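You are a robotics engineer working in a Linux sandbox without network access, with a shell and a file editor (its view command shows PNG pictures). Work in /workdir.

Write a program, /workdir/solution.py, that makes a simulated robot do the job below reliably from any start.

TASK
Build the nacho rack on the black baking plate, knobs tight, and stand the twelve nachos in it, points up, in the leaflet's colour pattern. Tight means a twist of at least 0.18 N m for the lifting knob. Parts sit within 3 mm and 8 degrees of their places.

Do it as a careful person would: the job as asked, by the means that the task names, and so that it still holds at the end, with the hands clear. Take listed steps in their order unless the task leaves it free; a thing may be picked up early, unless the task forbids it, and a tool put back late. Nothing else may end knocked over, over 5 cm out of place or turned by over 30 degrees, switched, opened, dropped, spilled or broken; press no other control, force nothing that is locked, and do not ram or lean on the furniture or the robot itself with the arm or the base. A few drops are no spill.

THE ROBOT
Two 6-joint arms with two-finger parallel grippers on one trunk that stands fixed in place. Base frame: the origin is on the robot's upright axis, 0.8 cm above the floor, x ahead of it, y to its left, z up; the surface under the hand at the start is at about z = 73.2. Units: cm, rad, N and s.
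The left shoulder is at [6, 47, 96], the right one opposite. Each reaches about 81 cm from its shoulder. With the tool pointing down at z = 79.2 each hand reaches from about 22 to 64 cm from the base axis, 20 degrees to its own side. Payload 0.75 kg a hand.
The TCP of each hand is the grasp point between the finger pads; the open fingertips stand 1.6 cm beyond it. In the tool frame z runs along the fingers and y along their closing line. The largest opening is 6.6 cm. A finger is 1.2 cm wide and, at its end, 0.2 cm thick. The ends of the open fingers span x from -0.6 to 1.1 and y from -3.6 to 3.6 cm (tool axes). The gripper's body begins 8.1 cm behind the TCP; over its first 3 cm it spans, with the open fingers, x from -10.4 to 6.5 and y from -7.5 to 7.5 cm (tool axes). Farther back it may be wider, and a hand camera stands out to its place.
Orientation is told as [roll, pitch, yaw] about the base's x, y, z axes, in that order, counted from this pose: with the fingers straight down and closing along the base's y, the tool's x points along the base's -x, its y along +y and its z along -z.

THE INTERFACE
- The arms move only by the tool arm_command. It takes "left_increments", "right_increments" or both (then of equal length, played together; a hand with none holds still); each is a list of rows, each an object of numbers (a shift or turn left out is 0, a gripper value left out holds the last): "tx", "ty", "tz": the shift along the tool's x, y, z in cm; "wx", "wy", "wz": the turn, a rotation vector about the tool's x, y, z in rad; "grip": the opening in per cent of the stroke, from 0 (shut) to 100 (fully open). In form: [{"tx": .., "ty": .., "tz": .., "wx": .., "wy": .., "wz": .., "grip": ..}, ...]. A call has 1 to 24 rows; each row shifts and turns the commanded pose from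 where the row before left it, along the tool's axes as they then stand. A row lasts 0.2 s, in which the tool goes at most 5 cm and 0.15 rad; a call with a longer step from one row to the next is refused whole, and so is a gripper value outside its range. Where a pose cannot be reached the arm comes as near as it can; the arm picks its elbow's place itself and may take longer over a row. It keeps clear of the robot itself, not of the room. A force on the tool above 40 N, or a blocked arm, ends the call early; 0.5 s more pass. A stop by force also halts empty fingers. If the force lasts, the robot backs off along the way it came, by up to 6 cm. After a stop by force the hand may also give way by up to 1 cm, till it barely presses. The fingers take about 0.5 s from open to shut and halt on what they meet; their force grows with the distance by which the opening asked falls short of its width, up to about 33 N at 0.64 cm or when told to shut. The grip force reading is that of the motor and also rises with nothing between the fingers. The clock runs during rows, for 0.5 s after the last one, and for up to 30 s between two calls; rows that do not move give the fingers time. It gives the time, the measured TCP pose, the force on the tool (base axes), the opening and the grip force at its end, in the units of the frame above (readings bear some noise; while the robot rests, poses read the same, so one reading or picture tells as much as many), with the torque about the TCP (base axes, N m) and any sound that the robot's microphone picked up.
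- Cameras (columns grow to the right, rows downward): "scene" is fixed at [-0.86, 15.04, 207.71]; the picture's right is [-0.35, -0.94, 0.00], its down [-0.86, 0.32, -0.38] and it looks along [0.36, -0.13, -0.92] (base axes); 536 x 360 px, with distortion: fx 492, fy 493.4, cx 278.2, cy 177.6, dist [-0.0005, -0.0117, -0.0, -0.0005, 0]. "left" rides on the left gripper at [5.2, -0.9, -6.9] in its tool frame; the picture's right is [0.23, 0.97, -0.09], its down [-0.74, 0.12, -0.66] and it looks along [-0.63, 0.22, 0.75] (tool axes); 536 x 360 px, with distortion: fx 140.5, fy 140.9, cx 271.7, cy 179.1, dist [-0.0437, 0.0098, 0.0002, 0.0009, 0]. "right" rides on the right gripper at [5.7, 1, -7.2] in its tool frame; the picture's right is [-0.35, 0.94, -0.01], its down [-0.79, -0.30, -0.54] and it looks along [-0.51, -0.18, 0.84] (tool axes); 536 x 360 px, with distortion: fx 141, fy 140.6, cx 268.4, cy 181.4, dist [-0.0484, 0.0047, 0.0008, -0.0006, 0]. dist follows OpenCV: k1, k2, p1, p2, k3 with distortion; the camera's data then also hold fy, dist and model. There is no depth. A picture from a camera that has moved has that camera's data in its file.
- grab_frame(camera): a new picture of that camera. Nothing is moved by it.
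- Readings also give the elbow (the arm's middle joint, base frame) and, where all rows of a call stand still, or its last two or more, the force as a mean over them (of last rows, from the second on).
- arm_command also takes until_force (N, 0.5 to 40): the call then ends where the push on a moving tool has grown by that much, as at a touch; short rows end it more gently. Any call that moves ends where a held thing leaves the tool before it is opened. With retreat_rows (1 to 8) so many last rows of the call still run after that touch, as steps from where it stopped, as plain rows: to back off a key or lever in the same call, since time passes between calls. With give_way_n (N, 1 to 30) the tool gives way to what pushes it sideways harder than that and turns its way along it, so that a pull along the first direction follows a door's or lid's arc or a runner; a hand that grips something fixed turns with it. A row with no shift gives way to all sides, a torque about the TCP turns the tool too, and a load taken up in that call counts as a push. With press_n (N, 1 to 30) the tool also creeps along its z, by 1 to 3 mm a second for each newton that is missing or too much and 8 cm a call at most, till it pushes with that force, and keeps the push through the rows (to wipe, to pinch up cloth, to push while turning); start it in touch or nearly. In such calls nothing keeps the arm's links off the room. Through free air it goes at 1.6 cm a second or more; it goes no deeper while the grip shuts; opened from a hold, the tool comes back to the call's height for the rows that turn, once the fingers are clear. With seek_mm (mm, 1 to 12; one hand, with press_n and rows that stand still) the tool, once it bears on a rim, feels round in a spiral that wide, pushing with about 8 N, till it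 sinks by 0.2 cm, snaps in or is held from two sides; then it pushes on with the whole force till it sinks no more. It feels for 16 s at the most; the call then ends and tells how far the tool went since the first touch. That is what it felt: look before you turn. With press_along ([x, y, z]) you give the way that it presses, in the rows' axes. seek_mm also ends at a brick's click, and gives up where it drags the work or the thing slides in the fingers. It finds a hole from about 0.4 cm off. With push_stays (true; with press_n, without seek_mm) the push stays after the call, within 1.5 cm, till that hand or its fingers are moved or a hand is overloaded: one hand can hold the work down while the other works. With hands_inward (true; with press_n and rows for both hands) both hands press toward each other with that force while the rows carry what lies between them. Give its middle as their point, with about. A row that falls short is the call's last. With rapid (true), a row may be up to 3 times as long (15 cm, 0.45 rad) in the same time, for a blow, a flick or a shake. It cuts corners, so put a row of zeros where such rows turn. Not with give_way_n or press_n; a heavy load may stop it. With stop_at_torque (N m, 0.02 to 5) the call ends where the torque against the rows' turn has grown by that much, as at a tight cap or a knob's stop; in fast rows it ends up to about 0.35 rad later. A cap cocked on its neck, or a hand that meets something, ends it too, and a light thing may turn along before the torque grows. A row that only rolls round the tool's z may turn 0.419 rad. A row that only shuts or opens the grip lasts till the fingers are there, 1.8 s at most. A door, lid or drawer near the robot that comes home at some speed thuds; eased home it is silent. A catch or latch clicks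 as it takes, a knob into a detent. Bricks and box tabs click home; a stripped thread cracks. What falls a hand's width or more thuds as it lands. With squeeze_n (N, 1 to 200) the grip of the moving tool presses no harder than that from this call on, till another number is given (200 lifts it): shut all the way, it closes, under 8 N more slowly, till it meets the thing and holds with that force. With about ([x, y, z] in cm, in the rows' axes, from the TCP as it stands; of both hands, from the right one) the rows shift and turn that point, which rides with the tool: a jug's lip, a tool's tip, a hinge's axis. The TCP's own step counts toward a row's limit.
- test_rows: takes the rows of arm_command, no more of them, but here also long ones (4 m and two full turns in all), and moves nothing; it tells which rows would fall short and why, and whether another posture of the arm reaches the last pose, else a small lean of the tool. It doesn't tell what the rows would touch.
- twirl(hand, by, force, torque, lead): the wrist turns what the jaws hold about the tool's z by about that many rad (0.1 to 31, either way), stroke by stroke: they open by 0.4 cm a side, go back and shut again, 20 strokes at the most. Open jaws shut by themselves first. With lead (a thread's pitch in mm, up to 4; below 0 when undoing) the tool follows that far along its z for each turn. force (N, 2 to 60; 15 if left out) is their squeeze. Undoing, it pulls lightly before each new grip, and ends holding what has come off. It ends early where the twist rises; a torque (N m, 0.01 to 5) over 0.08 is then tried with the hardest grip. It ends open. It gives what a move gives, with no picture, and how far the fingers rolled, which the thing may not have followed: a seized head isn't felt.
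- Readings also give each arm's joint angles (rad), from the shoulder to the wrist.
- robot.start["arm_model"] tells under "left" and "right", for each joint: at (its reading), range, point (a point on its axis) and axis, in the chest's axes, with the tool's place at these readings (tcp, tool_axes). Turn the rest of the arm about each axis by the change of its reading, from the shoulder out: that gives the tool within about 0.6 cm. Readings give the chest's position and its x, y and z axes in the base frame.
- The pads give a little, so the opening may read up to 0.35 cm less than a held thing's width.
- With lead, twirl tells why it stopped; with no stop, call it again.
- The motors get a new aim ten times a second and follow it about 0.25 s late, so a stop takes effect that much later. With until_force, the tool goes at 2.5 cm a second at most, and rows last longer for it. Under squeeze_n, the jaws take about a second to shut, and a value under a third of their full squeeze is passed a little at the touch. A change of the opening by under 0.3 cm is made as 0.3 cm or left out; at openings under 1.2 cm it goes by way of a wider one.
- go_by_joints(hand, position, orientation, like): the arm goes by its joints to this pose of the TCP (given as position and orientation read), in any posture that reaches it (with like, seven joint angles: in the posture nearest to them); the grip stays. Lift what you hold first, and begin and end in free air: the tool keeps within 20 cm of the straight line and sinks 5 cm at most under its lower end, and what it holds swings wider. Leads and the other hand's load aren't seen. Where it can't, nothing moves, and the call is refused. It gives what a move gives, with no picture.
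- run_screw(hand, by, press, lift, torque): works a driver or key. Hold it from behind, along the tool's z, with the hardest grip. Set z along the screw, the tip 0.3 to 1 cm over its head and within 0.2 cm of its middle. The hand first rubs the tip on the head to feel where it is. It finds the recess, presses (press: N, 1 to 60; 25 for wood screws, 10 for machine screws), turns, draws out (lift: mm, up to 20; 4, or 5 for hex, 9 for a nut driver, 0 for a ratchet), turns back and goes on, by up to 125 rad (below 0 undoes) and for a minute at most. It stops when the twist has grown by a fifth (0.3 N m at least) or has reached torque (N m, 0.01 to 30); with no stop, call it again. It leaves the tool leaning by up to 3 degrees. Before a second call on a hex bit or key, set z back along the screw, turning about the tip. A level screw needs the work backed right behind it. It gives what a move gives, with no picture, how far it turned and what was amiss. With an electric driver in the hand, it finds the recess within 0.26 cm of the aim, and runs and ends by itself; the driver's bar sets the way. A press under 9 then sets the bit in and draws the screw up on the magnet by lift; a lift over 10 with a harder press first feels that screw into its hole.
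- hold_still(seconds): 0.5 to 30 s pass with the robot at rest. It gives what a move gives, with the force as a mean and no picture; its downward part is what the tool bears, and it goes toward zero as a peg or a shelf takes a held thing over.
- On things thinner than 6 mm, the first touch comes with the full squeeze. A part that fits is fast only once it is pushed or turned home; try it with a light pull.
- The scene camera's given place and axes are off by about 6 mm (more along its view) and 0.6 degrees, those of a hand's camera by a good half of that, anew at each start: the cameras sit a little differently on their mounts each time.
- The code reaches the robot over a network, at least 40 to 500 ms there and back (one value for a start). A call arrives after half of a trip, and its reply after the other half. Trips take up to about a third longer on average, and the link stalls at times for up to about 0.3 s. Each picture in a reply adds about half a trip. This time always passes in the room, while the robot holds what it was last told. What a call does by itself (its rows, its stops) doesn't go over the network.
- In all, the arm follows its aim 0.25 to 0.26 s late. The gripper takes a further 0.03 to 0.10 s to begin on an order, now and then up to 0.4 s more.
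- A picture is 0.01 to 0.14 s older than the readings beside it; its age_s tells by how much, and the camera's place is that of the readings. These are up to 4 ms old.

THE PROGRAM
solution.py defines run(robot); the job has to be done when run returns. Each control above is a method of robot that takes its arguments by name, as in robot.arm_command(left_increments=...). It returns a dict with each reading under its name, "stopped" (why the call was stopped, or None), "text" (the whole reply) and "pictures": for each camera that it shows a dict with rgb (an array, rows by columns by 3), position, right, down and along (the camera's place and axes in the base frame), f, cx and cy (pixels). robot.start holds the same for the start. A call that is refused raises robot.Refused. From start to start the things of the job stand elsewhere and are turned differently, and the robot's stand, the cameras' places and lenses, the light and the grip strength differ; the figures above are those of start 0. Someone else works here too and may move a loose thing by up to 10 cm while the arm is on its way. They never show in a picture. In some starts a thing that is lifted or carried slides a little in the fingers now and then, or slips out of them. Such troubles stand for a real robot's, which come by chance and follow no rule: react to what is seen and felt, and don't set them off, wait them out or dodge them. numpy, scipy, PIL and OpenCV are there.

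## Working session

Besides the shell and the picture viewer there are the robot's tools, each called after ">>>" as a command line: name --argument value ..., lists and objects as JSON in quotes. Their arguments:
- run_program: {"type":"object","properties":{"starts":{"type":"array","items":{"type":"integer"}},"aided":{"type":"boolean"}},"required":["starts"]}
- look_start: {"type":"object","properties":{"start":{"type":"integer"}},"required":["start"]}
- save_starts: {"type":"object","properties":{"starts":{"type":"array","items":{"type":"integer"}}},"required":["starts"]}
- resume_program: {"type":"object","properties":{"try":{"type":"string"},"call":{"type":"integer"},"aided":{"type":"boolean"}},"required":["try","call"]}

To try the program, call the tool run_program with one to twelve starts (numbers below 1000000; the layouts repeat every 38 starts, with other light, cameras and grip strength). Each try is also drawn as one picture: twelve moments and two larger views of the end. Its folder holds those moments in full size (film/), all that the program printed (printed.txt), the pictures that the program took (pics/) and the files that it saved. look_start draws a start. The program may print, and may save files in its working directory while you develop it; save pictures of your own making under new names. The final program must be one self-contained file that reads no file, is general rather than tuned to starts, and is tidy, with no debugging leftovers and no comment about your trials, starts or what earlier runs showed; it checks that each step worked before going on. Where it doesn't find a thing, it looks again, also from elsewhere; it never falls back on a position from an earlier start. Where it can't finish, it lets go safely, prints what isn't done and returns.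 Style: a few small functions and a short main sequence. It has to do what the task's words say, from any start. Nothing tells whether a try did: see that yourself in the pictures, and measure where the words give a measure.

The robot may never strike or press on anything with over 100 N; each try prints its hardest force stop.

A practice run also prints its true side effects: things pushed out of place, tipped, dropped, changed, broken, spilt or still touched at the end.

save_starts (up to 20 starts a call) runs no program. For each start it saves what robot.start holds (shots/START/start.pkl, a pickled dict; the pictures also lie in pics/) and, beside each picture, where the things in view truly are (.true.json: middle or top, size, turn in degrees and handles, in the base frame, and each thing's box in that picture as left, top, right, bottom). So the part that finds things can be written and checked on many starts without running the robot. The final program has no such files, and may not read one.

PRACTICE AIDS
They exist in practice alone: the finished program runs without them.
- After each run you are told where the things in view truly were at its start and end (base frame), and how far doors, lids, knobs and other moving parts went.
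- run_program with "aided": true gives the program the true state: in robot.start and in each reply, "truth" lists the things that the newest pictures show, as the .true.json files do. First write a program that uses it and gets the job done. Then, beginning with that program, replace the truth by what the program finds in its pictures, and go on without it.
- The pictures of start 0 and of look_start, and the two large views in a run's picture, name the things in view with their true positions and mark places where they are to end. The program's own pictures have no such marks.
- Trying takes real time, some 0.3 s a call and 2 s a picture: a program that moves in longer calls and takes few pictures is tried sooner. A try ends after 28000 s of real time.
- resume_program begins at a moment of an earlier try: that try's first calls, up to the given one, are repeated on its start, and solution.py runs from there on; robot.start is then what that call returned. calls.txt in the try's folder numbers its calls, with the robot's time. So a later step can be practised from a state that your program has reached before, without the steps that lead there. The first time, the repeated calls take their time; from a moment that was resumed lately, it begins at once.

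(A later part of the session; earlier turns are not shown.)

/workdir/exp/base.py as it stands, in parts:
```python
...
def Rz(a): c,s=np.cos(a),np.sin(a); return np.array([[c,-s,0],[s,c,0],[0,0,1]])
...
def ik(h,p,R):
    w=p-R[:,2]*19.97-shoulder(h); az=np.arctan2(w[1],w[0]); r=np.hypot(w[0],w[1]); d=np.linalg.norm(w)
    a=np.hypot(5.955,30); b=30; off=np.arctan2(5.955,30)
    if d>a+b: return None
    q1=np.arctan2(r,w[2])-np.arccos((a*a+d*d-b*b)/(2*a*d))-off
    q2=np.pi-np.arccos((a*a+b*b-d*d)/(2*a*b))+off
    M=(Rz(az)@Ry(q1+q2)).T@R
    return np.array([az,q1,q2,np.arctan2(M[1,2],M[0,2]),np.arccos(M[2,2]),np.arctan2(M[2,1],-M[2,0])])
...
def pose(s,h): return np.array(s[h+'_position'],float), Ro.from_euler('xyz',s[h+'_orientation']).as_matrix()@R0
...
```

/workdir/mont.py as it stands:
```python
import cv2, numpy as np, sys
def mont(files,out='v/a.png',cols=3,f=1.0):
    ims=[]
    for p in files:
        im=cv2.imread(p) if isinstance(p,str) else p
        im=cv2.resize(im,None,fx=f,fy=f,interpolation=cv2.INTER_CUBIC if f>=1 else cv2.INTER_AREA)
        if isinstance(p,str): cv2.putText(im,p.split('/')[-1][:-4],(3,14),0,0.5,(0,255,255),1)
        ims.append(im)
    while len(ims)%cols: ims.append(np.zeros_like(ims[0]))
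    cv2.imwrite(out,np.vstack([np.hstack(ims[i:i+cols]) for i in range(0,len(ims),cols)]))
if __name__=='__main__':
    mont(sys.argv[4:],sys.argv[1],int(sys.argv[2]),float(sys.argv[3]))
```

>>> run_program --starts '[19]' --aided true

```text
start 19: the program ran to its end; ended at 288 s after 220 calls; force stops 0; side effects: none; picture: runs/005_start19/film.png
truly, at the start (base frame, cm): baking plate middle [52.1, 4.4, 76.8], turned -73.0 degrees; slotted rail middle [27.4, 12.4, 75.5], turned -84.0 degrees; slotted rail middle [53.1, -32.3, 75.5], turned -176.0 degrees; slotted rail middle [32.0, 15.1, 75.5], turned -81.0 degrees; slotted rail middle [36.8, 16.5, 75.5], turned -83.0 degrees; clamp bar middle [34.3, 39.5, 75.1], turned -88.0 degrees; clamp bar middle [30.5, -27.6, 75.1], turned -173.0 degrees; spinach nacho middle [50.3, 28.4, 77.4], turned 109.0 degrees; spinach nacho middle [56.9, -21.7, 77.4], turned -82.0 degrees; spinach nacho middle [46.6, 27.1, 77.4], turned -71.0 degrees; spinach nacho middle [52.2, -15.2, 77.4], turned 98.0 degrees; beetroot nacho middle [40.6, 32.4, 77.4], turned -70.0 degrees; beetroot nacho middle [58.3, -12.8, 76.9], turned 94.0 degrees; beetroot nacho middle [44.3, 33.7, 77.4], turned -71.0 degrees; beetroot nacho middle [53.0, -22.2, 77.4], turned 97.0 degrees; corn nacho middle [49.2, -22.7, 77.4], turned 97.0 degrees
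truly, at the end (base frame, cm): baking plate middle [49.3, -3.5, 76.8], turned -65.0 degrees; slotted rail middle [27.1, 12.2, 75.5], turned -83.0 degrees; slotted rail middle [53.1, -32.3, 75.5], turned -176.0 degrees; slotted rail middle [32.0, 15.1, 75.5], turned -81.0 degrees; slotted rail middle [36.8, 16.5, 75.5], turned -83.0 degrees; clamp bar middle [34.3, 39.5, 75.1], turned -88.0 degrees; clamp bar middle [30.5, -27.6, 75.1], turned -173.0 degrees; spinach nacho middle [49.9, 28.6, 77.4], turned 111.0 degrees; spinach nacho middle [58.6, -23.4, 77.4], turned -66.0 degrees; spinach nacho middle [46.2, 27.2, 77.4], turned -69.0 degrees; spinach nacho middle [52.3, -18.5, 77.4], turned 114.0 degrees; beetroot nacho middle [36.9, 16.3, 77.9], turned -83.0 degrees; beetroot nacho middle [58.6, -14.3, 76.9], turned 90.0 degrees; beetroot nacho middle [43.5, 33.7, 77.4], turned -69.0 degrees; beetroot nacho middle [55.1, -25.0, 77.4], turned 114.0 degrees; corn nacho middle [51.5, -26.5, 77.4], turned 113.0 degrees
e
left cmd [40.13 32.62 78.78] err [ 0.37 -0.23  0.37] F [1.7, 0.2, 0.7] w 2.69 0.1 t 168.2 None
left cmd [40.13 32.62 78.78] err [ 0.33 -0.23  0.36] F [1.8, -0.6, 2.4] w 0.12 33.3 t 170.2 None
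left cmd [40.13 32.62 88.78] err [-0.33  0.02 -0.81] F [0.7, -0.3, -2.9] w 0.12 33.2 t 172.5 None
left cmd [36.71 16.76 82.15] err [ 0.07 -0.23  0.53] F [0.2, -0.6, 2.3] w 0.12 32.8 t 199.2 None
left cmd [36.69 16.63 80.38] err [ 0.24 -0.26  0.52] F [0.5, -0.2, 1.7] w 0.12 32.9 t 203.6 None
left cmd [36.33 16.81 78.36] err [ 0.76 -0.44  1.62] F [-3.6, 3.8, 23.7] w 0.12 32.8 t 207.7 None
left cmd [50.46  9.95 81.38] err [-0.03  0.2   0.24] F [-7.0, 6.2, 0.4] w 0.0 24.8 t 217.5 None
left cmd [46.88  9.66 80.12] err [-0.45  0.13 -0.87] F [-2.3, 2.1, -2.1] w 0.0 24.4 t 222.1 None
left cmd [46.75  9.71 78.83] err [-0.64  0.19 -1.22] F [-0.7, -0.1, -3.1] w 0.0 24.6 t 226.9 None
left cmd [46.57 10.23 78.44] err [-0.41 -0.11 -0.95] F [1.8, -2.0, -3.7] w 0.0 24.9 t 231.5 None
left cmd [46.64  9.55 83.92] err [-0.26  0.33 -1.  ] F [-0.2, 1.1, -2.7] w 0.0 24.9 t 236.2 None
left cmd [53.95 12.09 82.37] err [-0.02 -0.02  0.34] F [-3.0, 2.8, -0.4] w 0.0 24.8 t 240.7 None
left cmd [53.83 12.64 77.03] err [-0.02 -0.27  0.29] F [2.1, -1.1, 1.8] w 0.0 24.2 t 245.0 None
left cmd [54.01 12.07 78.55] err [-0.34  0.21 -1.22] F [4.5, -1.9, -3.4] w 0.0 24.5 t 250.0 None
left cmd [54.35 12.35 83.56] err [-0.41 -0.11 -0.67] F [-3.6, 1.8, -0.7] w 0.0 24.8 t 254.6 None
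left cmd [49.79 13.48 84.15] err [-0.6   0.15 -1.19] F [-0.8, -0.2, -3.0] w 3.0 0.0 t 259.8 None
left cmd [48.95 13.77 77.75] err [ 0.34 -0.04  0.42] F [1.9, -0.9, 4.4] w 3.0 0.2 t 264.2 None
left cmd [48.95 13.77 77.75] err [ 0.32 -0.02  0.4 ] F [2.2, 0.1, 2.4] w 0.55 33.0 t 266.3 None
left cmd [48.15 11.77 77.75] err [1.15 1.7  0.38] F [-5.9, 9.9, 3.9] w 0.55 33.3 t 268.8 None
left cmd [47.35  9.77 77.75] err [1.6  2.17 0.3 ] F [-3.2, 8.9, 2.2] w 0.55 32.7 t 270.6 None
left cmd [46.55  7.77 77.75] err [1.53 2.18 0.23] F [-3.7, 7.9, 2.1] w 0.55 32.9 t 272.4 None
left cmd [45.75  5.77 77.75] err [1.52 2.11 0.19] F [-3.7, 8.9, 1.6] w 0.55 33.1 t 274.1 None
left cmd [44.95  3.77 77.75] err [1.55 2.   0.12] F [-4.3, 10.0, 1.3] w 0.55 33.2 t 276.0 None
left cmd [44.95  3.77 77.75] err [1.11 1.55 0.11] F [-4.0, 10.1, 1.9] w 0.55 33.0 t 277.9 None
left cmd [44.95  3.77 77.75] err [0.92 1.32 0.11] F [-5.0, 10.1, 1.7] w 0.55 33.0 t 279.1 None
left cmd [44.95  3.77 77.75] err [0.86 1.3  0.13] F [-5.2, 11.0, 2.5] w 0.55 32.7 t 280.4 None
```

```bash
cd /workdir
cut -c1-150 runs/005_start19/printed.txt | head -16; python3 - <<'E'
import sys; sys.path.insert(0,'exp')
from base import *
from mont import mont
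D=pickle.load(open('runs/005_start19/log.pkl','rb'))
print([(i,p['cam'][0],p['tag']) for i,p in enumerate(D['pics'])])
P=[p['pic']['rgb'][:,:,::-1].copy() for p in D['pics']]
mont([P[i] for i in (3,4,7,8,10,11,14,15,17,18,23,24)],'v/a.png',3,1.0)
E=[l for l in D['log'] if l['h']=='left'][1:58]
qc=np.array([ik('left',*l['cmd']) for l in E]); qm=np.array([ik('left',*pose(l['r'],'left')) for l in E])
for k in list(range(0,7,3))+list(range(7,37,2))+list(range(37,57)): print(k,np.round((qc[k]-qc[0])*1000).astype(int),np.round((qm[k]-qc[0])*1000,1))
E
```

```text
left cmd [26.68 16.39 82.11] err [ 0.3  -0.01 -0.4 ] F [3.1, -3.5, -2.8] w 3.6 0.2 t 79.9 None
left cmd [26.7  16.78 78.28] err [ 0.29 -0.32  0.32] F [0.4, -1.2, 1.3] w 3.6 0.0 t 84.2 None
left cmd [26.96 16.24 76.77] err [0.07 0.13 0.22] F [-1.7, 2.8, 1.6] w 3.6 0.0 t 88.3 None
left cmd [26.96 16.24 76.77] err [0.18 0.09 0.21] F [-1.7, 2.2, 4.0] w 1.61 33.1 t 90.4 None
left cmd [26.96 16.24 86.77] err [-0.03  0.31 -0.65] F [-0.5, 0.3, -3.6] w 1.58 33.2 t 92.7 None
left cmd [26.51 16.56 76.87] err [ 0.39 -0.19  0.25] F [0.6, -0.3, 1.5] w 1.58 32.6 t 114.4 None
knob [22.09 37.39 77.5 ]
left cmd [21.87 37.66 81.7 ] err [ 0.21 -0.15  0.01] F [4.6, -1.7, -2.5] w 5.98 0.1 t 122.8 None
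[{'name': 'baking plate', 'centre': [52.1, 4.4, 76.8], 'size': [22.4, 15.2, 4.2], 'yaw': -73.0, 'tilt': 0, 'foot_top_z': [74.7, 78.9]}, {'name': 'slot
left cmd [21.71 37.86 77.62] err [ 0.43 -0.39  0.19] F [0.9, -1.9, 1.1] w 5.98 0.1 t 127.1 None
left cmd [21.71 37.86 77.62] err [ 0.35 -0.35  0.18] F [0.3, -0.8, 6.6] w 2.4 32.8 t 129.8 None
left cmd [21.71 37.86 87.62] err [-0.33  0.05 -0.33] F [0.3, 0.8, -2.4] w 2.4 33.4 t 132.0 None
left cmd [21.48 37.66 77.8 ] err [ 0.51 -0.26  0.07] F [1.4, -0.3, -1.1] w 2.4 33.0 t 155.6 None
left cmd [40.93 32.54 83.36] err [-0.2  -0.16  0.33] F [-4.8, 0.7, -0.2] w 2.69 0.0 t 163.6 None
left cmd [40.13 32.62 78.78] err [ 0.37 -0.23  0.37] F [1.7, 0.2, 0.7] w 2.69 0.1 t 168.2 None
left cmd [40.13 32.62 78.78] err [ 0.33 -0.23  0.36] F [1.8, -0.6, 2.4] w 0.12 33.3 t 170.2 None
[(0, 's', ''), (1, 'l', 'rail'), (2, 'l', 'rail'), (3, 'l', 'rail'), (4, 'l', 'rail'), (5, 'l', 'rail'), (6, 'l', 'rail'), (7, 'r', 'rail'), (8, 'r', 'rail'), (9, 'l', 'knob'), (10, 'l', 'knob'), (11, 'l', 'knob'), (12, 'l', 'knob'), (13, 'l', 'knob'), (14, 'r', 'knob'), (15, 'r', 'knob'), (16, 'l', 'nacho'), (17, 'l', 'nacho'), (18, 'l', 'nacho'), (19, 'l', 'nacho'), (20, 'l', 'nacho'), (21, 'r', 'nacho'), (22, 'r', 'nacho'), (23, 'r', 'nacho'), (24, 'l', 'nacho'), (25, 'l', 'nacho'), (26, 'l', 'nacho'), (27, 'l', 'nacho'), (28, 'l', 'nacho'), (29, 'l', 'plate'), (30, 'l', 'plate'), (31, 'l', 'plate'), (32, 'l', 'plate'), (33, 'l', 'plate'), (34, 'l', 'plate'), (35, 'l', 'plate'), (36, 'l', 'plate'), (37, 'l', 'plate'), (38, 'l', 'plate'), (39, 'l', 'plate'), (40, 'l', 'plate'), (41, 'l', 'plate'), (42, 'l', 'plate'), (43, 's', '')]
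0 [0 0 0 0 0 0] [-2.2 -2.5  4.5  9.2 -2.6 -4.3]
3 [0 0 0 0 0 0] [-1.5  0.1 -2.1  7.1  0.7 -4. ]
6 [0 0 0 0 0 0] [-1.5  0.1 -2.1  7.1  0.7 -4. ]
7 [1 0 0 1 1 1] [-1.6  0.4 -2.5  7.1  0.8 -4.2]
9 [3 0 0 3 3 3] [-0.9  0.5 -3.1  6.5  1.9  0.8]
11 [5 0 0 5 5 5] [ 3.3  0.5 -3.3  6.3  9.7  5. ]
13 [7 0 0 7 7 7] [ 4.7 -0.4 -1.5  7.6  7.4  5.9]
15 [9 0 0 9 9 9] [ 6.9  0.2 -1.4  7.2  7.   8.3]
17 [11  0  0 11 11 11] [ 9.5 -0.7 -0.9  7.7  6.9 10.5]
19 [13  0  0 13 13 13] [ 8.9  0.4 -2.9 20.1 12.4  4.9]
21 [15  0  0 15 15 15] [11.7  0.5 -2.5 19.8 12.   6.9]
23 [13  0  0 13 13 13] [11.8  0.6 -2.7 19.6 12.3  9. ]
25 [11  0  0 11 11 11] [12.4  1.2 -3.7 18.2 14.1  8.3]
27 [9 0 0 9 9 9] [10.7  0.1 -2.6 16.9  9.6  5.3]
29 [7 0 0 7 7 7] [10.4  0.4 -3.3 16.7 10.1  7. ]
31 [5 0 0 5 5 5] [ 8.1 -0.2 -1.6 15.2  7.4  5.5]
33 [3 0 0 3 3 3] [ 4.1 -0.1 -2.  15.2  6.4 -0.4]
35 [1 0 0 1 1 1] [ 1.9  0.9 -2.7 14.9  6.3  1.5]
37 [0 4 4 0 0 0] [ 0.9  0.7 -1.7  6.4  0.2  0.8]
38 [0 8 8 0 0 0] [0.7 1.3 3.4 6.6 4.4 0.2]
39 [ 0 12 12  0  0  0] [1.5 7.5 8.  2.2 0.  2.4]
40 [ 0 16 16  0  0  0] [ 1.2 10.   6.5  6.3  2.3  0.2]
41 [ 0 20 20  0  0  0] [ 1.4 15.1  9.9  2.2  1.6  1.4]
42 [ 0 24 24  0  0  0] [ 1.5 18.  15.4  2.1  1.5  0.4]
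43 [ 0 28 28  0  0  0] [ 1.3 22.9 20.   2.6 -0.2  0.9]
44 [ 0 32 32  0  0  0] [ 1.5 27.4 22.2  1.6 -0.5  1.3]
45 [ 0 36 36  0  0  0] [ 1.1 28.6 30.4  3.1  1.2 -0.1]
46 [ 0 40 40  0  0  0] [ 1.2 34.2 32.2  2.9  1.   0.8]
47 [ 0 36 36  0  0  0] [ 0.8 34.3 32.9  6.1 -0.1 -2.2]
48 [ 0 32 32  0  0  0] [ 0.9 34.7 32.6  4.5  1.3 -1.3]
49 [ 0 28 28  0  0  0] [ 0.9 34.4 32.4  4.6  1.8 -1.3]
50 [ 0 24 24  0  0  0] [ 0.8 34.7 29.9  5.3 -2.4 -1.9]
51 [ 0 20 20  0  0  0] [ 0.7 35.  24.9  4.6  0.3 -0.1]
52 [ 0 16 16  0  0  0] [ 0.6 35.7 11.8  4.5  6.2 -2.5]
53 [ 0 12 12  0  0  0] [ 0.3 35.6 10.6  5.2  5.7 -0.2]
54 [0 8 8 0 0 0] [ 0.8 32.5  9.8  2.8  3.2  0.2]
55 [0 4 4 0 0 0] [ 0.6 28.9  3.2  4.   5.5 -1.6]
56 [0 0 0 0 0 0] [ 0.4 26.9 -1.   4.1  7.6 -0.6]
```

View /workdir/v/a.png

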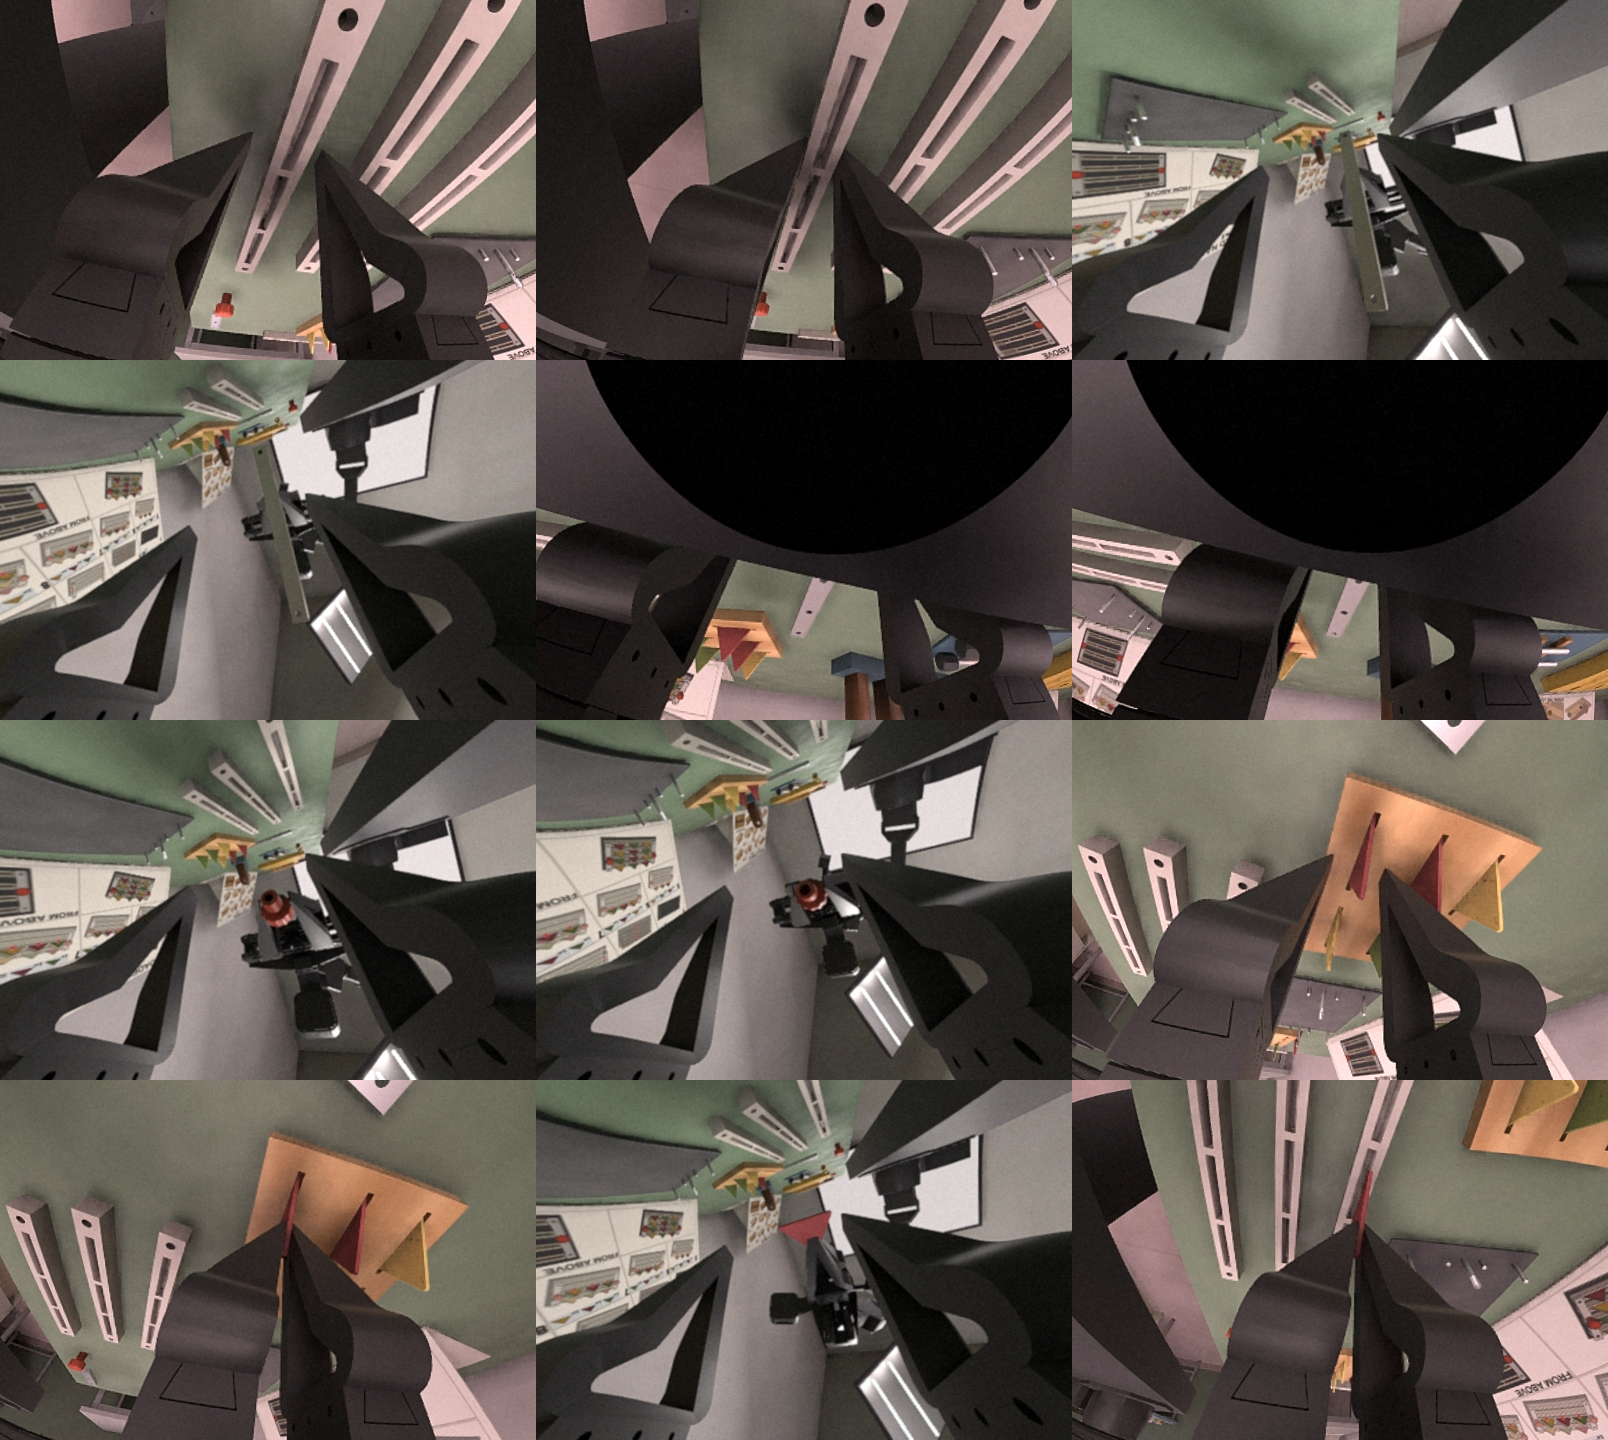

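```bash
cd /workdir; python3 - <<'E'
import sys; sys.path.insert(0,'exp')
from base import *
from mont import mont
D=pickle.load(open('runs/005_start19/log.pkl','rb'))
P=[p['pic']['rgb'][:,:,::-1].copy() for p in D['pics']]
def c(i,x,y): return np.clip(P[i][y:y+180,x:x+180]*1.3,0,255).astype(np.uint8)
mont([c(3,220,0),c(2,220,20),c(25,200,30),c(26,200,30),c(27,200,30),c(28,200,0)],'v/a.png',3,3.0)
mont([np.clip(P[i][:260,90:490]*1.5,0,255).astype(np.uint8) for i in (30,31,32,35,36,37)],'v/b.png',3,1.33)
for i in (27,28):
    print([t for t in D['pics'][i]['truth'] if abs(t['centre'][0]-36.9)<0.5])
print({t['name']:t for p in D['pics'] for t in p['truth'] if 'nacho' not in t['name']})
E
```

```text
[{'name': 'slotted rail', 'centre': [36.8, 16.5, 75.5], 'size': [21.0, 1.8, 1.6], 'yaw': -83.0, 'tilt': 0, 'foot_top_z': [74.7, 76.3]}, {'name': 'beetroot nacho', 'centre': [36.9, 16.3, 77.9], 'size': [4.9, 4.3, 0.2], 'yaw': -83.0, 'tilt': 90, 'foot_top_z': [75.3, 80.6]}]
[{'name': 'slotted rail', 'centre': [36.8, 16.5, 75.5], 'size': [21.0, 1.8, 1.6], 'yaw': -83.0, 'tilt': 0, 'foot_top_z': [74.7, 76.3]}, {'name': 'beetroot nacho', 'centre': [36.9, 16.3, 77.9], 'size': [4.9, 4.3, 0.2], 'yaw': -83.0, 'tilt': 90, 'foot_top_z': [75.3, 80.6]}]
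{'baking plate': {'name': 'baking plate', 'centre': [49.3, -3.5, 76.8], 'size': [22.4, 15.2, 4.2], 'yaw': -65.0, 'tilt': 0, 'foot_top_z': [74.7, 78.9]}, 'slotted rail': {'name': 'slotted rail', 'centre': [36.8, 16.5, 75.5], 'size': [21.0, 1.8, 1.6], 'yaw': -83.0, 'tilt': 0, 'foot_top_z': [74.7, 76.3]}, 'clamp bar': {'name': 'clamp bar', 'centre': [30.5, -27.6, 75.1], 'size': [1.8, 13.3, 0.8], 'yaw': -173.0, 'tilt': 0, 'foot_top_z': [74.7, 75.5]}}
```

View /workdir/v/a.png

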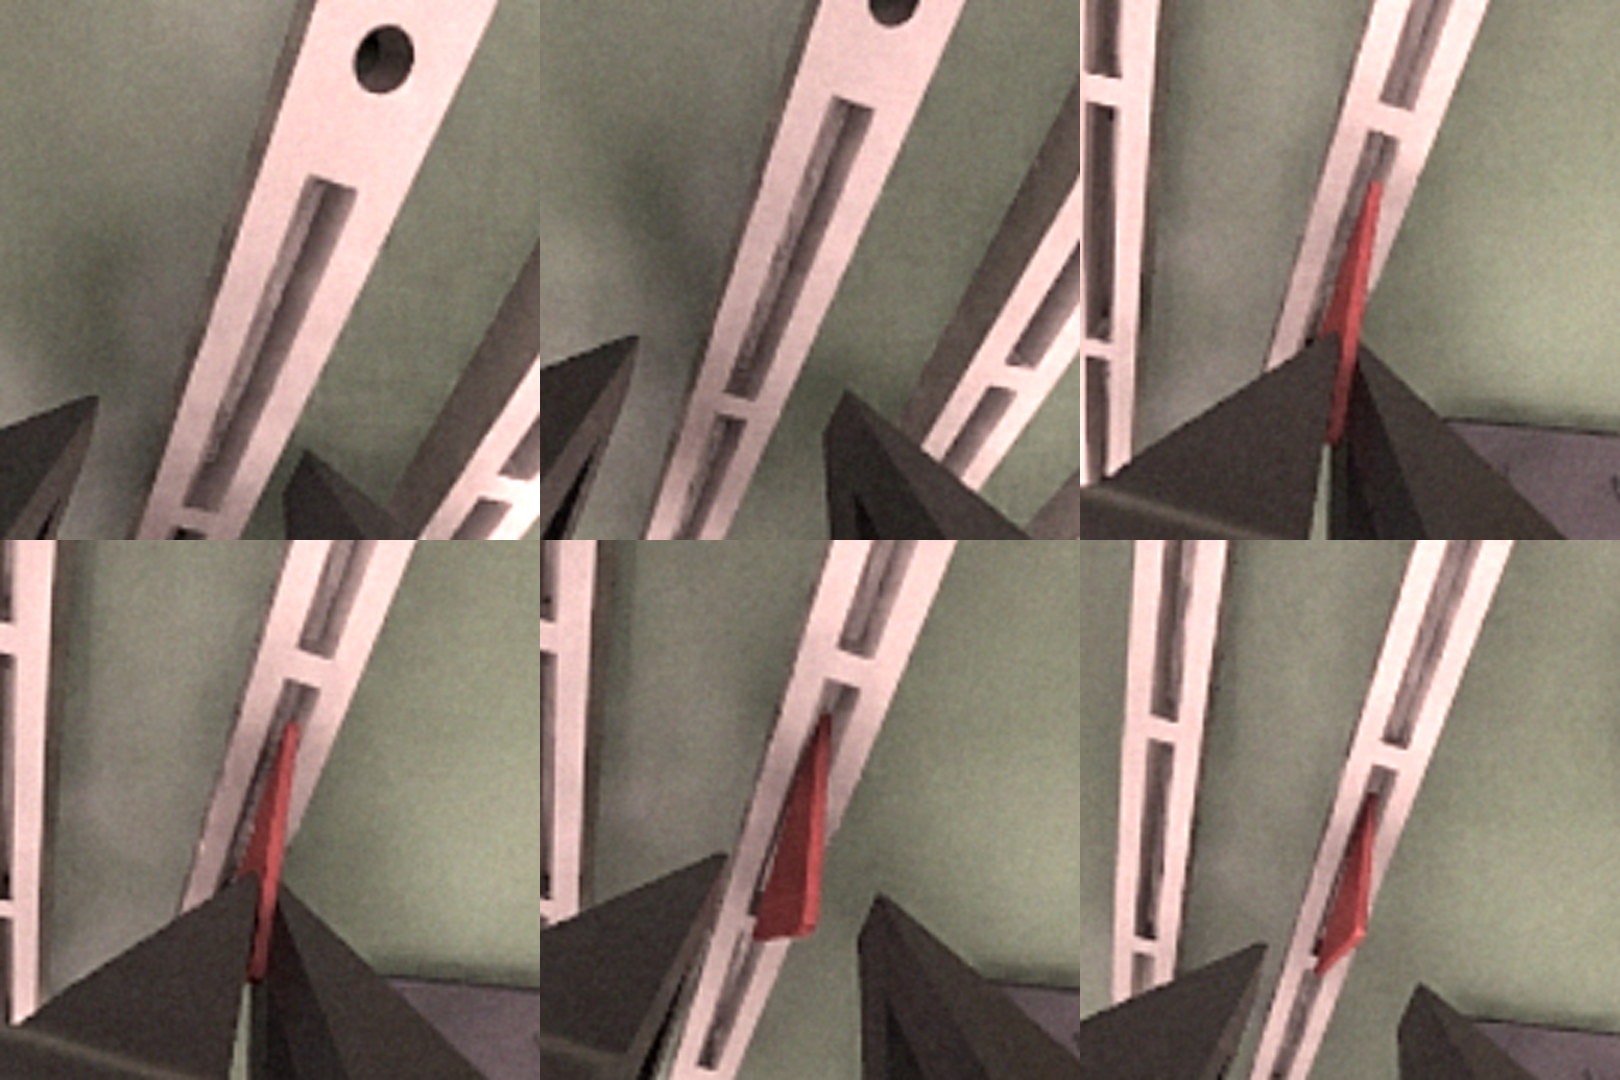

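View /workdir/v/b.png

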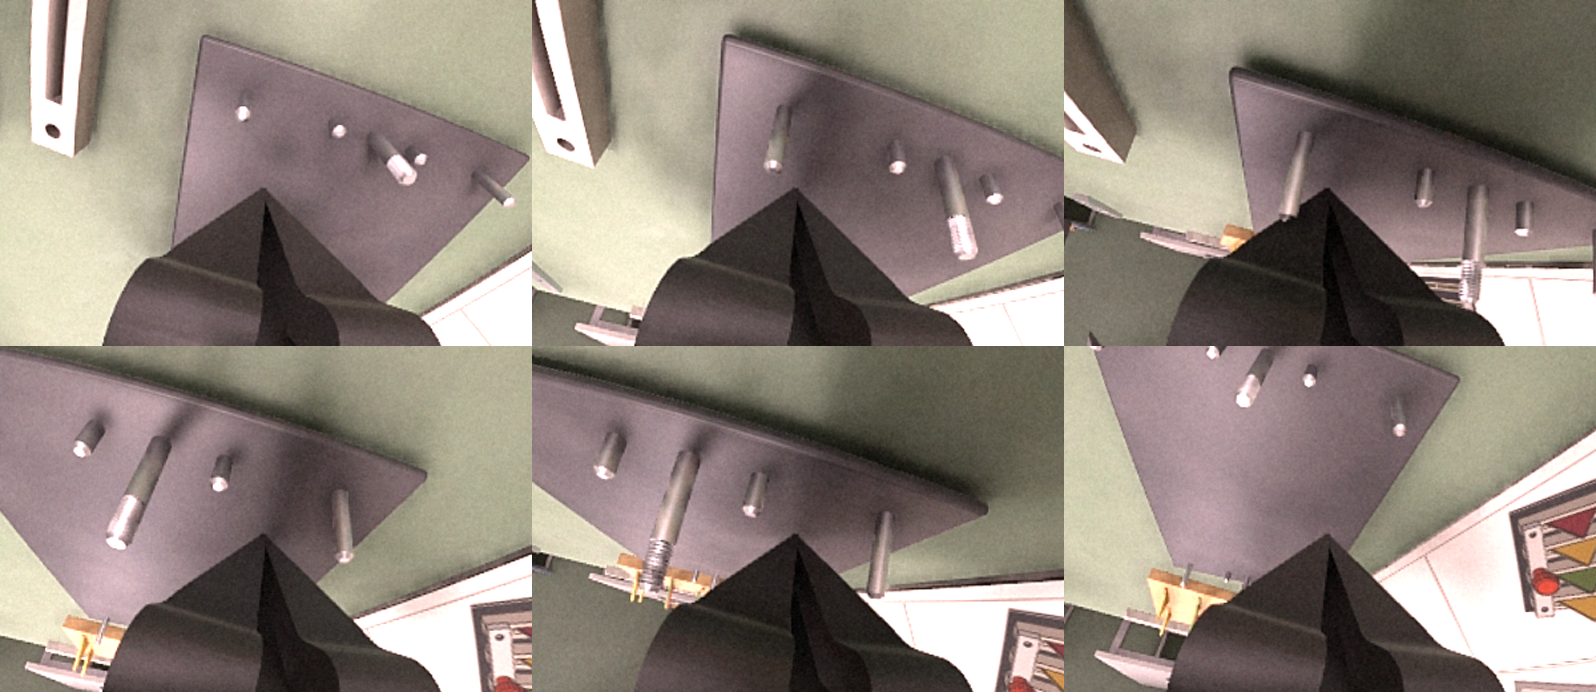

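```bash
cd /workdir; cat > exp/ba.py <<'E'
import sys; sys.path.insert(0,'/workdir/exp'); sys.path.insert(0,'/workdir')
from base import *
import cv2
from scipy.optimize import least_squares
def proj(P,X):
    z=np.maximum(X[...,2],0.3); x=X[...,0]/z; y=X[...,1]/z; k1,k2,p1,p2,k3=P['dist']
    r=x*x+y*y; rr=np.minimum(r,7); g=1+rr*(k1+rr*(k2+rr*k3))
    return np.stack([P['f']*(x*g+2*p1*x*y+p2*(r+2*x*x))+P['cx'],P['fy']*(y*g+p1*(r+2*y*y)+2*p2*x*y)+P['cy']],-1)
def campose(P):
    R=np.stack([P['right'],P['down'],P['along']],1); U,_,V=np.linalg.svd(R); return np.array(P['position']),U@V
G0=dict(pl=11.5,pw=7.8,ph=0.4,pb=0.0,rl=10.8,rw=0.9,rh=1.6,hx=9.9,hr=0.3,sp=6.0,sl=2.8,sw=0.35,bl=6.8,bw=0.9,bh=0.8,bx=5.7,br=0.3,bc=0.36)
def rect(cx,a,b,z,n,m,sgn=1):
    out=[]
    for s in(1,-1):
        for t in (np.arange(n)+.5)/n*2-1: out.append([cx+a*t,s*b,z,1,0,0,0,s*sgn,0])
        for t in (np.arange(m)+.5)/m*2-1: out.append([cx+s*a,b*t,z,0,1,0,s*sgn,0,0])
    return out
def circ(cx,r,z,n=8):
    return [[cx+r*np.cos(a),r*np.sin(a),z,-np.sin(a),np.cos(a),0,-np.cos(a),-np.sin(a),0] for a in np.arange(n)*2*np.pi/n]
def model(name,G):
    # point, tangent, outward, room(cm to next edge)
    def w(L,room): return [l+[room] for l in L]
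    if name=='baking plate': return np.array(w(rect(0,G['pl'],G['pw'],G['ph'],24,16),3)+w(rect(0,G['pl'],G['pw'],G['pb'],24,16),3))
    if name=='slotted rail':
        L=w(rect(0,G['rl'],G['rw'],G['rh'],22,2),.55)
        for c in(-1,0,1): L+=w(rect(c*G['sp'],G['sl'],G['sw'],G['rh'],6,1,-1),.45)
        for c in(-1,1): L+=w(circ(c*G['hx'],G['hr'],G['rh']),.45)
        return np.array(L)
    if name=='clamp bar':
        L=w(rect(0,G['bl'],G['bw'],G['bh'],14,2),.7)
        for c in(-1,0,1): L+=w(circ(c*G['bx'],G['br'] if c else G['bc'],G['bh']),.45)
        return np.array(L)
FEAT={'baking plate':[0.4,-1,0.4],'slotted rail':[0.5,-0.3,0.4],'clamp bar':[0.5,-0.4,0.5]}
def fingermask(v):
    P=v['pic']; m=np.zeros((360,536),np.uint8)
    if v['cam']=='scene': return m
    p,R=pose(v['st'],v['cam']); c,C=campose(P); w=v['st'][v['cam']+'_width']/2
    for s in(1,-1):
        pts=np.array([[x,s*(w+y),z] for x0,x1,y1,z in[(-.8,.9,.45,1.85),(-1.7,1.7,3.2,-3),(-2,2,3.3,-8)] for x in(x0,x1) for y in(-0.2,y1)])
        uv=proj(P,(pts@R.T+p-c)@C); cv2.fillConvexPoly(m,cv2.convexHull(np.clip(uv,-3000,3000).astype(np.int32)),1)
    return m
def place(M,o,s,h):
    R=Rz(o[2]); return M[:,:3]*s@R.T+[o[0],o[1],h],M[:,3:6]@R.T,M[:,6:9]@R.T
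class Scene:
    def __init__(S,run):
        S.V=[v for v in pickle.load(open(f'/workdir/runs/{run}/log.pkl','rb'))['pics']]
        T=[t for t in S.V[0]['truth'] if t['name'] in FEAT]
        S.names=[t['name'] for t in T]; S.o0=np.array([[*t['centre'][:2],np.radians(t['yaw']+(90 if t['name']=='clamp bar' else 0))] for t in T]); S.o=S.o0.copy()
        S.s=(T[0]['size'][0]+T[0]['size'][1]+T[1]['size'][0]+T[-1]['size'][1])/(23+15.6+21.6+13.6); S.h=T[0]['foot_top_z'][0]
        S.cam=[campose(v['pic']) for v in S.V]; S.obs=[None]*len(S.V)
    def world(S,G,o=None):
        o=S.o if o is None else o; Ms={n:model(n,G) for n in FEAT}
        parts=[place(Ms[n],q,S.s,S.h) for n,q in zip(S.names,o)]
        S.own=np.concatenate([[i]*len(p[0]) for i,p in enumerate(parts)]); S.room=np.concatenate([Ms[n][:,9] for n in S.names])
        S.feat=np.array([FEAT[n] for n in S.names],np.float32)[S.own]
        return [np.vstack(a) for a in zip(*parts)]
    def visible(S,i,W,minroom):
        v=S.V[i]; P=v['pic']; c,C=S.cam[i]; X,T,O=W; Xc=(X-c)@C
        uv=proj(P,Xc); t=proj(P,Xc+T@C*0.01)-uv; n=t[:,::-1]*[1,-1]; n/=np.linalg.norm(n,axis=1)[:,None]+1e-12
        k=((proj(P,Xc+O@C*0.01)-uv)*n).sum(1)*100; n*=np.sign(k)[:,None]
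        ok=(Xc[:,2]>0.4*np.hypot(Xc[:,0],Xc[:,1]))&(uv>6).all(1)&(uv<[530,354]).all(1)&(abs(k)*S.room>minroom)
        face=((c-X)*O).sum(1)>0; idx=np.arange(len(X))
        ok&=(S.own!=0)|(face==(idx>=80))
        if 'mask' not in v: v['mask']=fingermask(v)
        j=np.where(ok)[0]; j=j[v['mask'][uv[j,1].astype(int),uv[j,0].astype(int)]==0]
        return j,uv[j],n[j]
    def samp(S,im,uv):
        return cv2.remap(im,uv[...,0].astype(np.float32),uv[...,1].astype(np.float32),cv2.INTER_LINEAR,borderMode=cv2.BORDER_REPLICATE)
    def coarse(S,i,W,rng=7,step=1.0):
        v=S.V[i]; P=v['pic']; c,C=S.cam[i]; j,uv,n=S.visible(i,W,0.5)
        if len(j)<20: return
        im=cv2.GaussianBlur(P['rgb'].astype(np.float32),(0,0),1.5); tcp=pose(v['st'],v['cam'])[0] if v['cam']!='scene' else c
        a=np.radians(np.arange(-rng,rng+.01,step)); Rs=Ro.from_rotvec(np.stack(np.meshgrid(a,a,a),-1).reshape(-1,3)).as_matrix()
        k=np.random.default_rng(0).permutation(len(j))[:200]; j=j[k]; n=n[k]
        U=proj(P,((W[0][j]-tcp)@Rs+tcp-c)@C)
        d=((S.samp(im,U-2*n)-S.samp(im,U+2*n))*S.feat[j]).sum(-1)
        b=np.argmax(np.tanh(d/25).sum(1)); S.cam[i]=(tcp+Rs[b]@(c-tcp),Rs[b]@C)
    def measure(S,i,W,r,minroom):
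        P=S.V[i]['pic']; j,uv,n=S.visible(i,W,minroom)
        if len(j)<10: S.obs[i]=None; return
        im=cv2.GaussianBlur(P['rgb'].astype(np.float32),(0,0),0.6); t=np.arange(-r-1,r+1.01,.5); tt=n[:,::-1]*[1,-1]
        pr=sum(S.samp(im,(uv+a*tt)[:,None]+t[None,:,None]*n[:,None]) for a in(-1,0,1))/3
        f=(pr*S.feat[j][:,None]).sum(-1); g=f[:,:-2]-f[:,2:]; t=t[1:-1]
        pk=(g[:,1:-1]>=g[:,:-2])&(g[:,1:-1]>g[:,2:]); sc=pk*g[:,1:-1]*np.exp(-.5*(t[1:-1]/r)**2)
        b=sc.argmax(1)+1; a=np.arange(len(j)); g0,g1,g2=g[a,b-1],g[a,b],g[a,b+1]
        off=t[b]+.25*(g2-g0)/np.maximum(2*g1-g0-g2,1e-6); ok=sc.max(1)>4
        S.obs[i]=(j[ok],(uv+off[:,None]*n)[ok],n[ok],len(j))
    def res(S,i,X,d=np.zeros(6)):
        c,C=S.cam[i]; j,uv,n,_=S.obs[i]
        return ((proj(S.V[i]['pic'],(X[j]-c-d[:3])@(Ro.from_rotvec(d[3:]).as_matrix()@C))-uv)*n).sum(1)
    def step(S,i,d):
        c,C=S.cam[i]; S.cam[i]=(c+d[:3],Ro.from_rotvec(d[3:]).as_matrix()@C)
    def jac(S,i,X):
        r=S.res(i,X); return r,np.stack([(S.res(i,X,e*1e-4)-r)/1e-4 for e in np.eye(6)],1)
    def track(S,i,W,rs=(10,8,6,5,4,3,2,2)):
        for r in rs:
            S.measure(i,W,r,1.0 if r>3 else 2.5)
            if S.obs[i] is None or len(S.obs[i][0])<10: S.obs[i]=None; return
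            for k in range(3):
                e,J=S.jac(i,W[0]); w=1/(1+(e/(r/4))**2)
                S.step(i,-np.linalg.solve(J.T*w@J+np.diag([5,5,5,500,500,500]),J.T@(w*e)))
    def good(S,i,X):
        if S.obs[i] is None: return 0
        n=(abs(S.res(i,X))<0.7).sum(); return n/S.obs[i][3] if n>40 else 0
    def draw(S,i,W,f=2):
        im=cv2.resize(S.V[i]['pic']['rgb'][:,:,::-1],None,fx=f,fy=f,interpolation=cv2.INTER_CUBIC); j,uv,n=S.visible(i,W,0.5)
        for u in uv: cv2.circle(im,tuple(np.round((u+.5)*f-.5).astype(int).tolist()),1,(0,0,255),-1)
        cs,_=cv2.findContours(S.V[i]['mask'],0,1); cv2.drawContours(im,[c*f for c in cs],-1,(255,255,0))
        return im
    def bundle(S,G,keys,thr):
        W=S.world(G); X=W[0]; Xs=[S.world({**G,k:G[k]+1e-4})[0] for k in keys]+[S.world(G,S.o+e.reshape(S.o.shape)*1e-4)[0] for e in np.eye(S.o.size)]
        n=len(Xs); pw=np.r_[[30]*len(keys),np.tile([100,100,4000],len(S.o))]; H=np.diag(pw*1.); b=pw*np.r_[[G[k]-G0[k] for k in keys],(S.o-S.o0).ravel()]; keep=[]; E=[]
        for i in range(len(S.V)):
            if S.good(i,X)<thr: continue
            e,J=S.jac(i,X); K=np.stack([(S.res(i,x)-e)/1e-4 for x in Xs],1); w=1/(1+(e/.4)**2)
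            A=np.linalg.inv(J.T*w@J+np.eye(6)); B=J.T*w@K; H+=K.T*w@K-B.T@A@B; b+=K.T@(w*e)-B.T@A@J.T@(w*e); keep.append((i,A,B,J.T@(w*e))); E.append(e)
        d=-np.linalg.solve(H,b)
        for i,A,B,g in keep: S.step(i,-A@(g+B@d))
        for k,x in zip(keys,d): G[k]+=x
        S.o+=d[len(keys):].reshape(S.o.shape)
        return len(keep),np.median(abs(np.concatenate(E)))
if __name__=='__main__':
  from mont import mont
  for run in sys.argv[1:]:
    S=Scene(run); G=dict(G0); W=S.world(G)
    for it in range(6):
        for i in range(len(S.V)):
            if it in(0,3) and S.good(i,W[0])<0.5:
                S.cam[i]=campose(S.V[i]['pic'])
                S.coarse(i,W,*((1.4,.2) if S.V[i]['cam']=='scene' else (7,1))); S.track(i,W)
            else: S.track(i,W,(3,2))
        r=S.bundle(G,[k for k in G if k not in('rh',)],0.3 if it<3 else 0.6); W=S.world(G)
    print(run,r,S.s,{k:round(float(v),3) for k,v in G.items()})
    gd=[S.good(i,W[0]) for i in range(len(S.V))]; print(np.round(gd,1))
    cov=[np.linalg.inv((lambda e,J:J.T*(1/(1+(e/.4)**2))@J)(*S.jac(i,W[0]))/0.3**2) if gd[i]>0 else None for i in range(len(S.V))]
    pickle.dump([dict(cam=v['cam'],st=v['st'],cmd=v['cmd'],read=campose(v['pic']),true=S.cam[i],good=gd[i],cov=cov[i]) for i,v in enumerate(S.V)],open(f'/workdir/exp/{run}.pkl','wb'))
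    mont([S.draw(i,W) for i in (3,40)],'/workdir/v/a.png',1,1)
E
time python3 exp/ba.py 004_start21 004_start19 004_start11
```

```text
004_start21 (42, np.float64(0.08419366762273439)) 0.9769647696476966 {'pl': 11.491, 'pw': 7.797, 'ph': 0.616, 'pb': 0.335, 'rl': 10.804, 'rw': 0.897, 'rh': 1.6, 'hx': 9.901, 'hr': 0.293, 'sp': 5.903, 'sl': 2.698, 'sw': 0.312, 'bl': 6.819, 'bw': 0.916, 'bh': 0.807, 'bx': 5.705, 'br': 0.288, 'bc': 0.337}
[1.  0.8 0.9 0.  1.  0.  0.9 0.9 0.  0.9 1.  0.  1.  0.  0.  1.  0.  0.  1.  0.  0.9 0.  0.  0.  0.8 0.  1.  0.  0.9 1.  0.9 1.  0.9 0.9 1.  1.  0.  1.  1.  1.  1.  1.  0.  1.  1.  1.  0.9 0.9 0.8
 0.9 1.  1.  1.  1.  1.  0.  0.8 0.  0.  1.  1. ]
004_start19 (58, np.float64(0.11069435786192272)) 0.9742547425474254 {'pl': 11.482, 'pw': 7.798, 'ph': 0.621, 'pb': 0.283, 'rl': 10.818, 'rw': 0.899, 'rh': 1.6, 'hx': 9.914, 'hr': 0.287, 'sp': 5.913, 'sl': 2.701, 'sw': 0.31, 'bl': 6.816, 'bw': 0.918, 'bh': 0.823, 'bx': 5.695, 'br': 0.275, 'bc': 0.33}
[1.  1.  1.  1.  1.  0.  1.  0.9 0.9 1.  1.  1.  1.  0.  0.9 0.7 1.  0.8 1.  1.  1.  0.8 1.  1.  1.  1.  1.  0.9 1.  1.  0.9 1.  1.  0.9 0.9 1.  0.9 1.  1.  1.  1.  1.  1.  0.9 1.  0.9 1.  0.9 0.9
 1.  1.  0.9 0.9 1.  1.  1.  1.  1.  0.  1.  1. ]
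004_start11 (42, np.float64(0.10185948637952215)) 1.018970189701897 {'pl': 11.497, 'pw': 7.775, 'ph': 0.626, 'pb': 0.304, 'rl': 10.806, 'rw': 0.899, 'rh': 1.6, 'hx': 9.9, 'hr': 0.291, 'sp': 5.902, 'sl': 2.697, 'sw': 0.311, 'bl': 6.808, 'bw': 0.925, 'bh': 0.817, 'bx': 5.695, 'br': 0.271, 'bc': 0.325}
[0.9 1.  1.  0.9 1.  0.  0.9 0.9 0.9 1.  0.9 0.  1.  0.  0.  0.9 0.9 0.8 1.  0.9 1.  0.  1.  1.  1.  0.9 1.  0.  1.  0.9 1.  0.  0.7 0.  0.  0.9 0.  0.8 1.  0.9 0.9 0.9 0.  0.9 0.  0.9 0.8 0.  0.
 0.9 0.8 0.  0.9 0.  0.8 0.  0.8 0.  0.  0.9 0.9]
real	0m21.822s
user	0m21.018s
sys	0m1.376s
```

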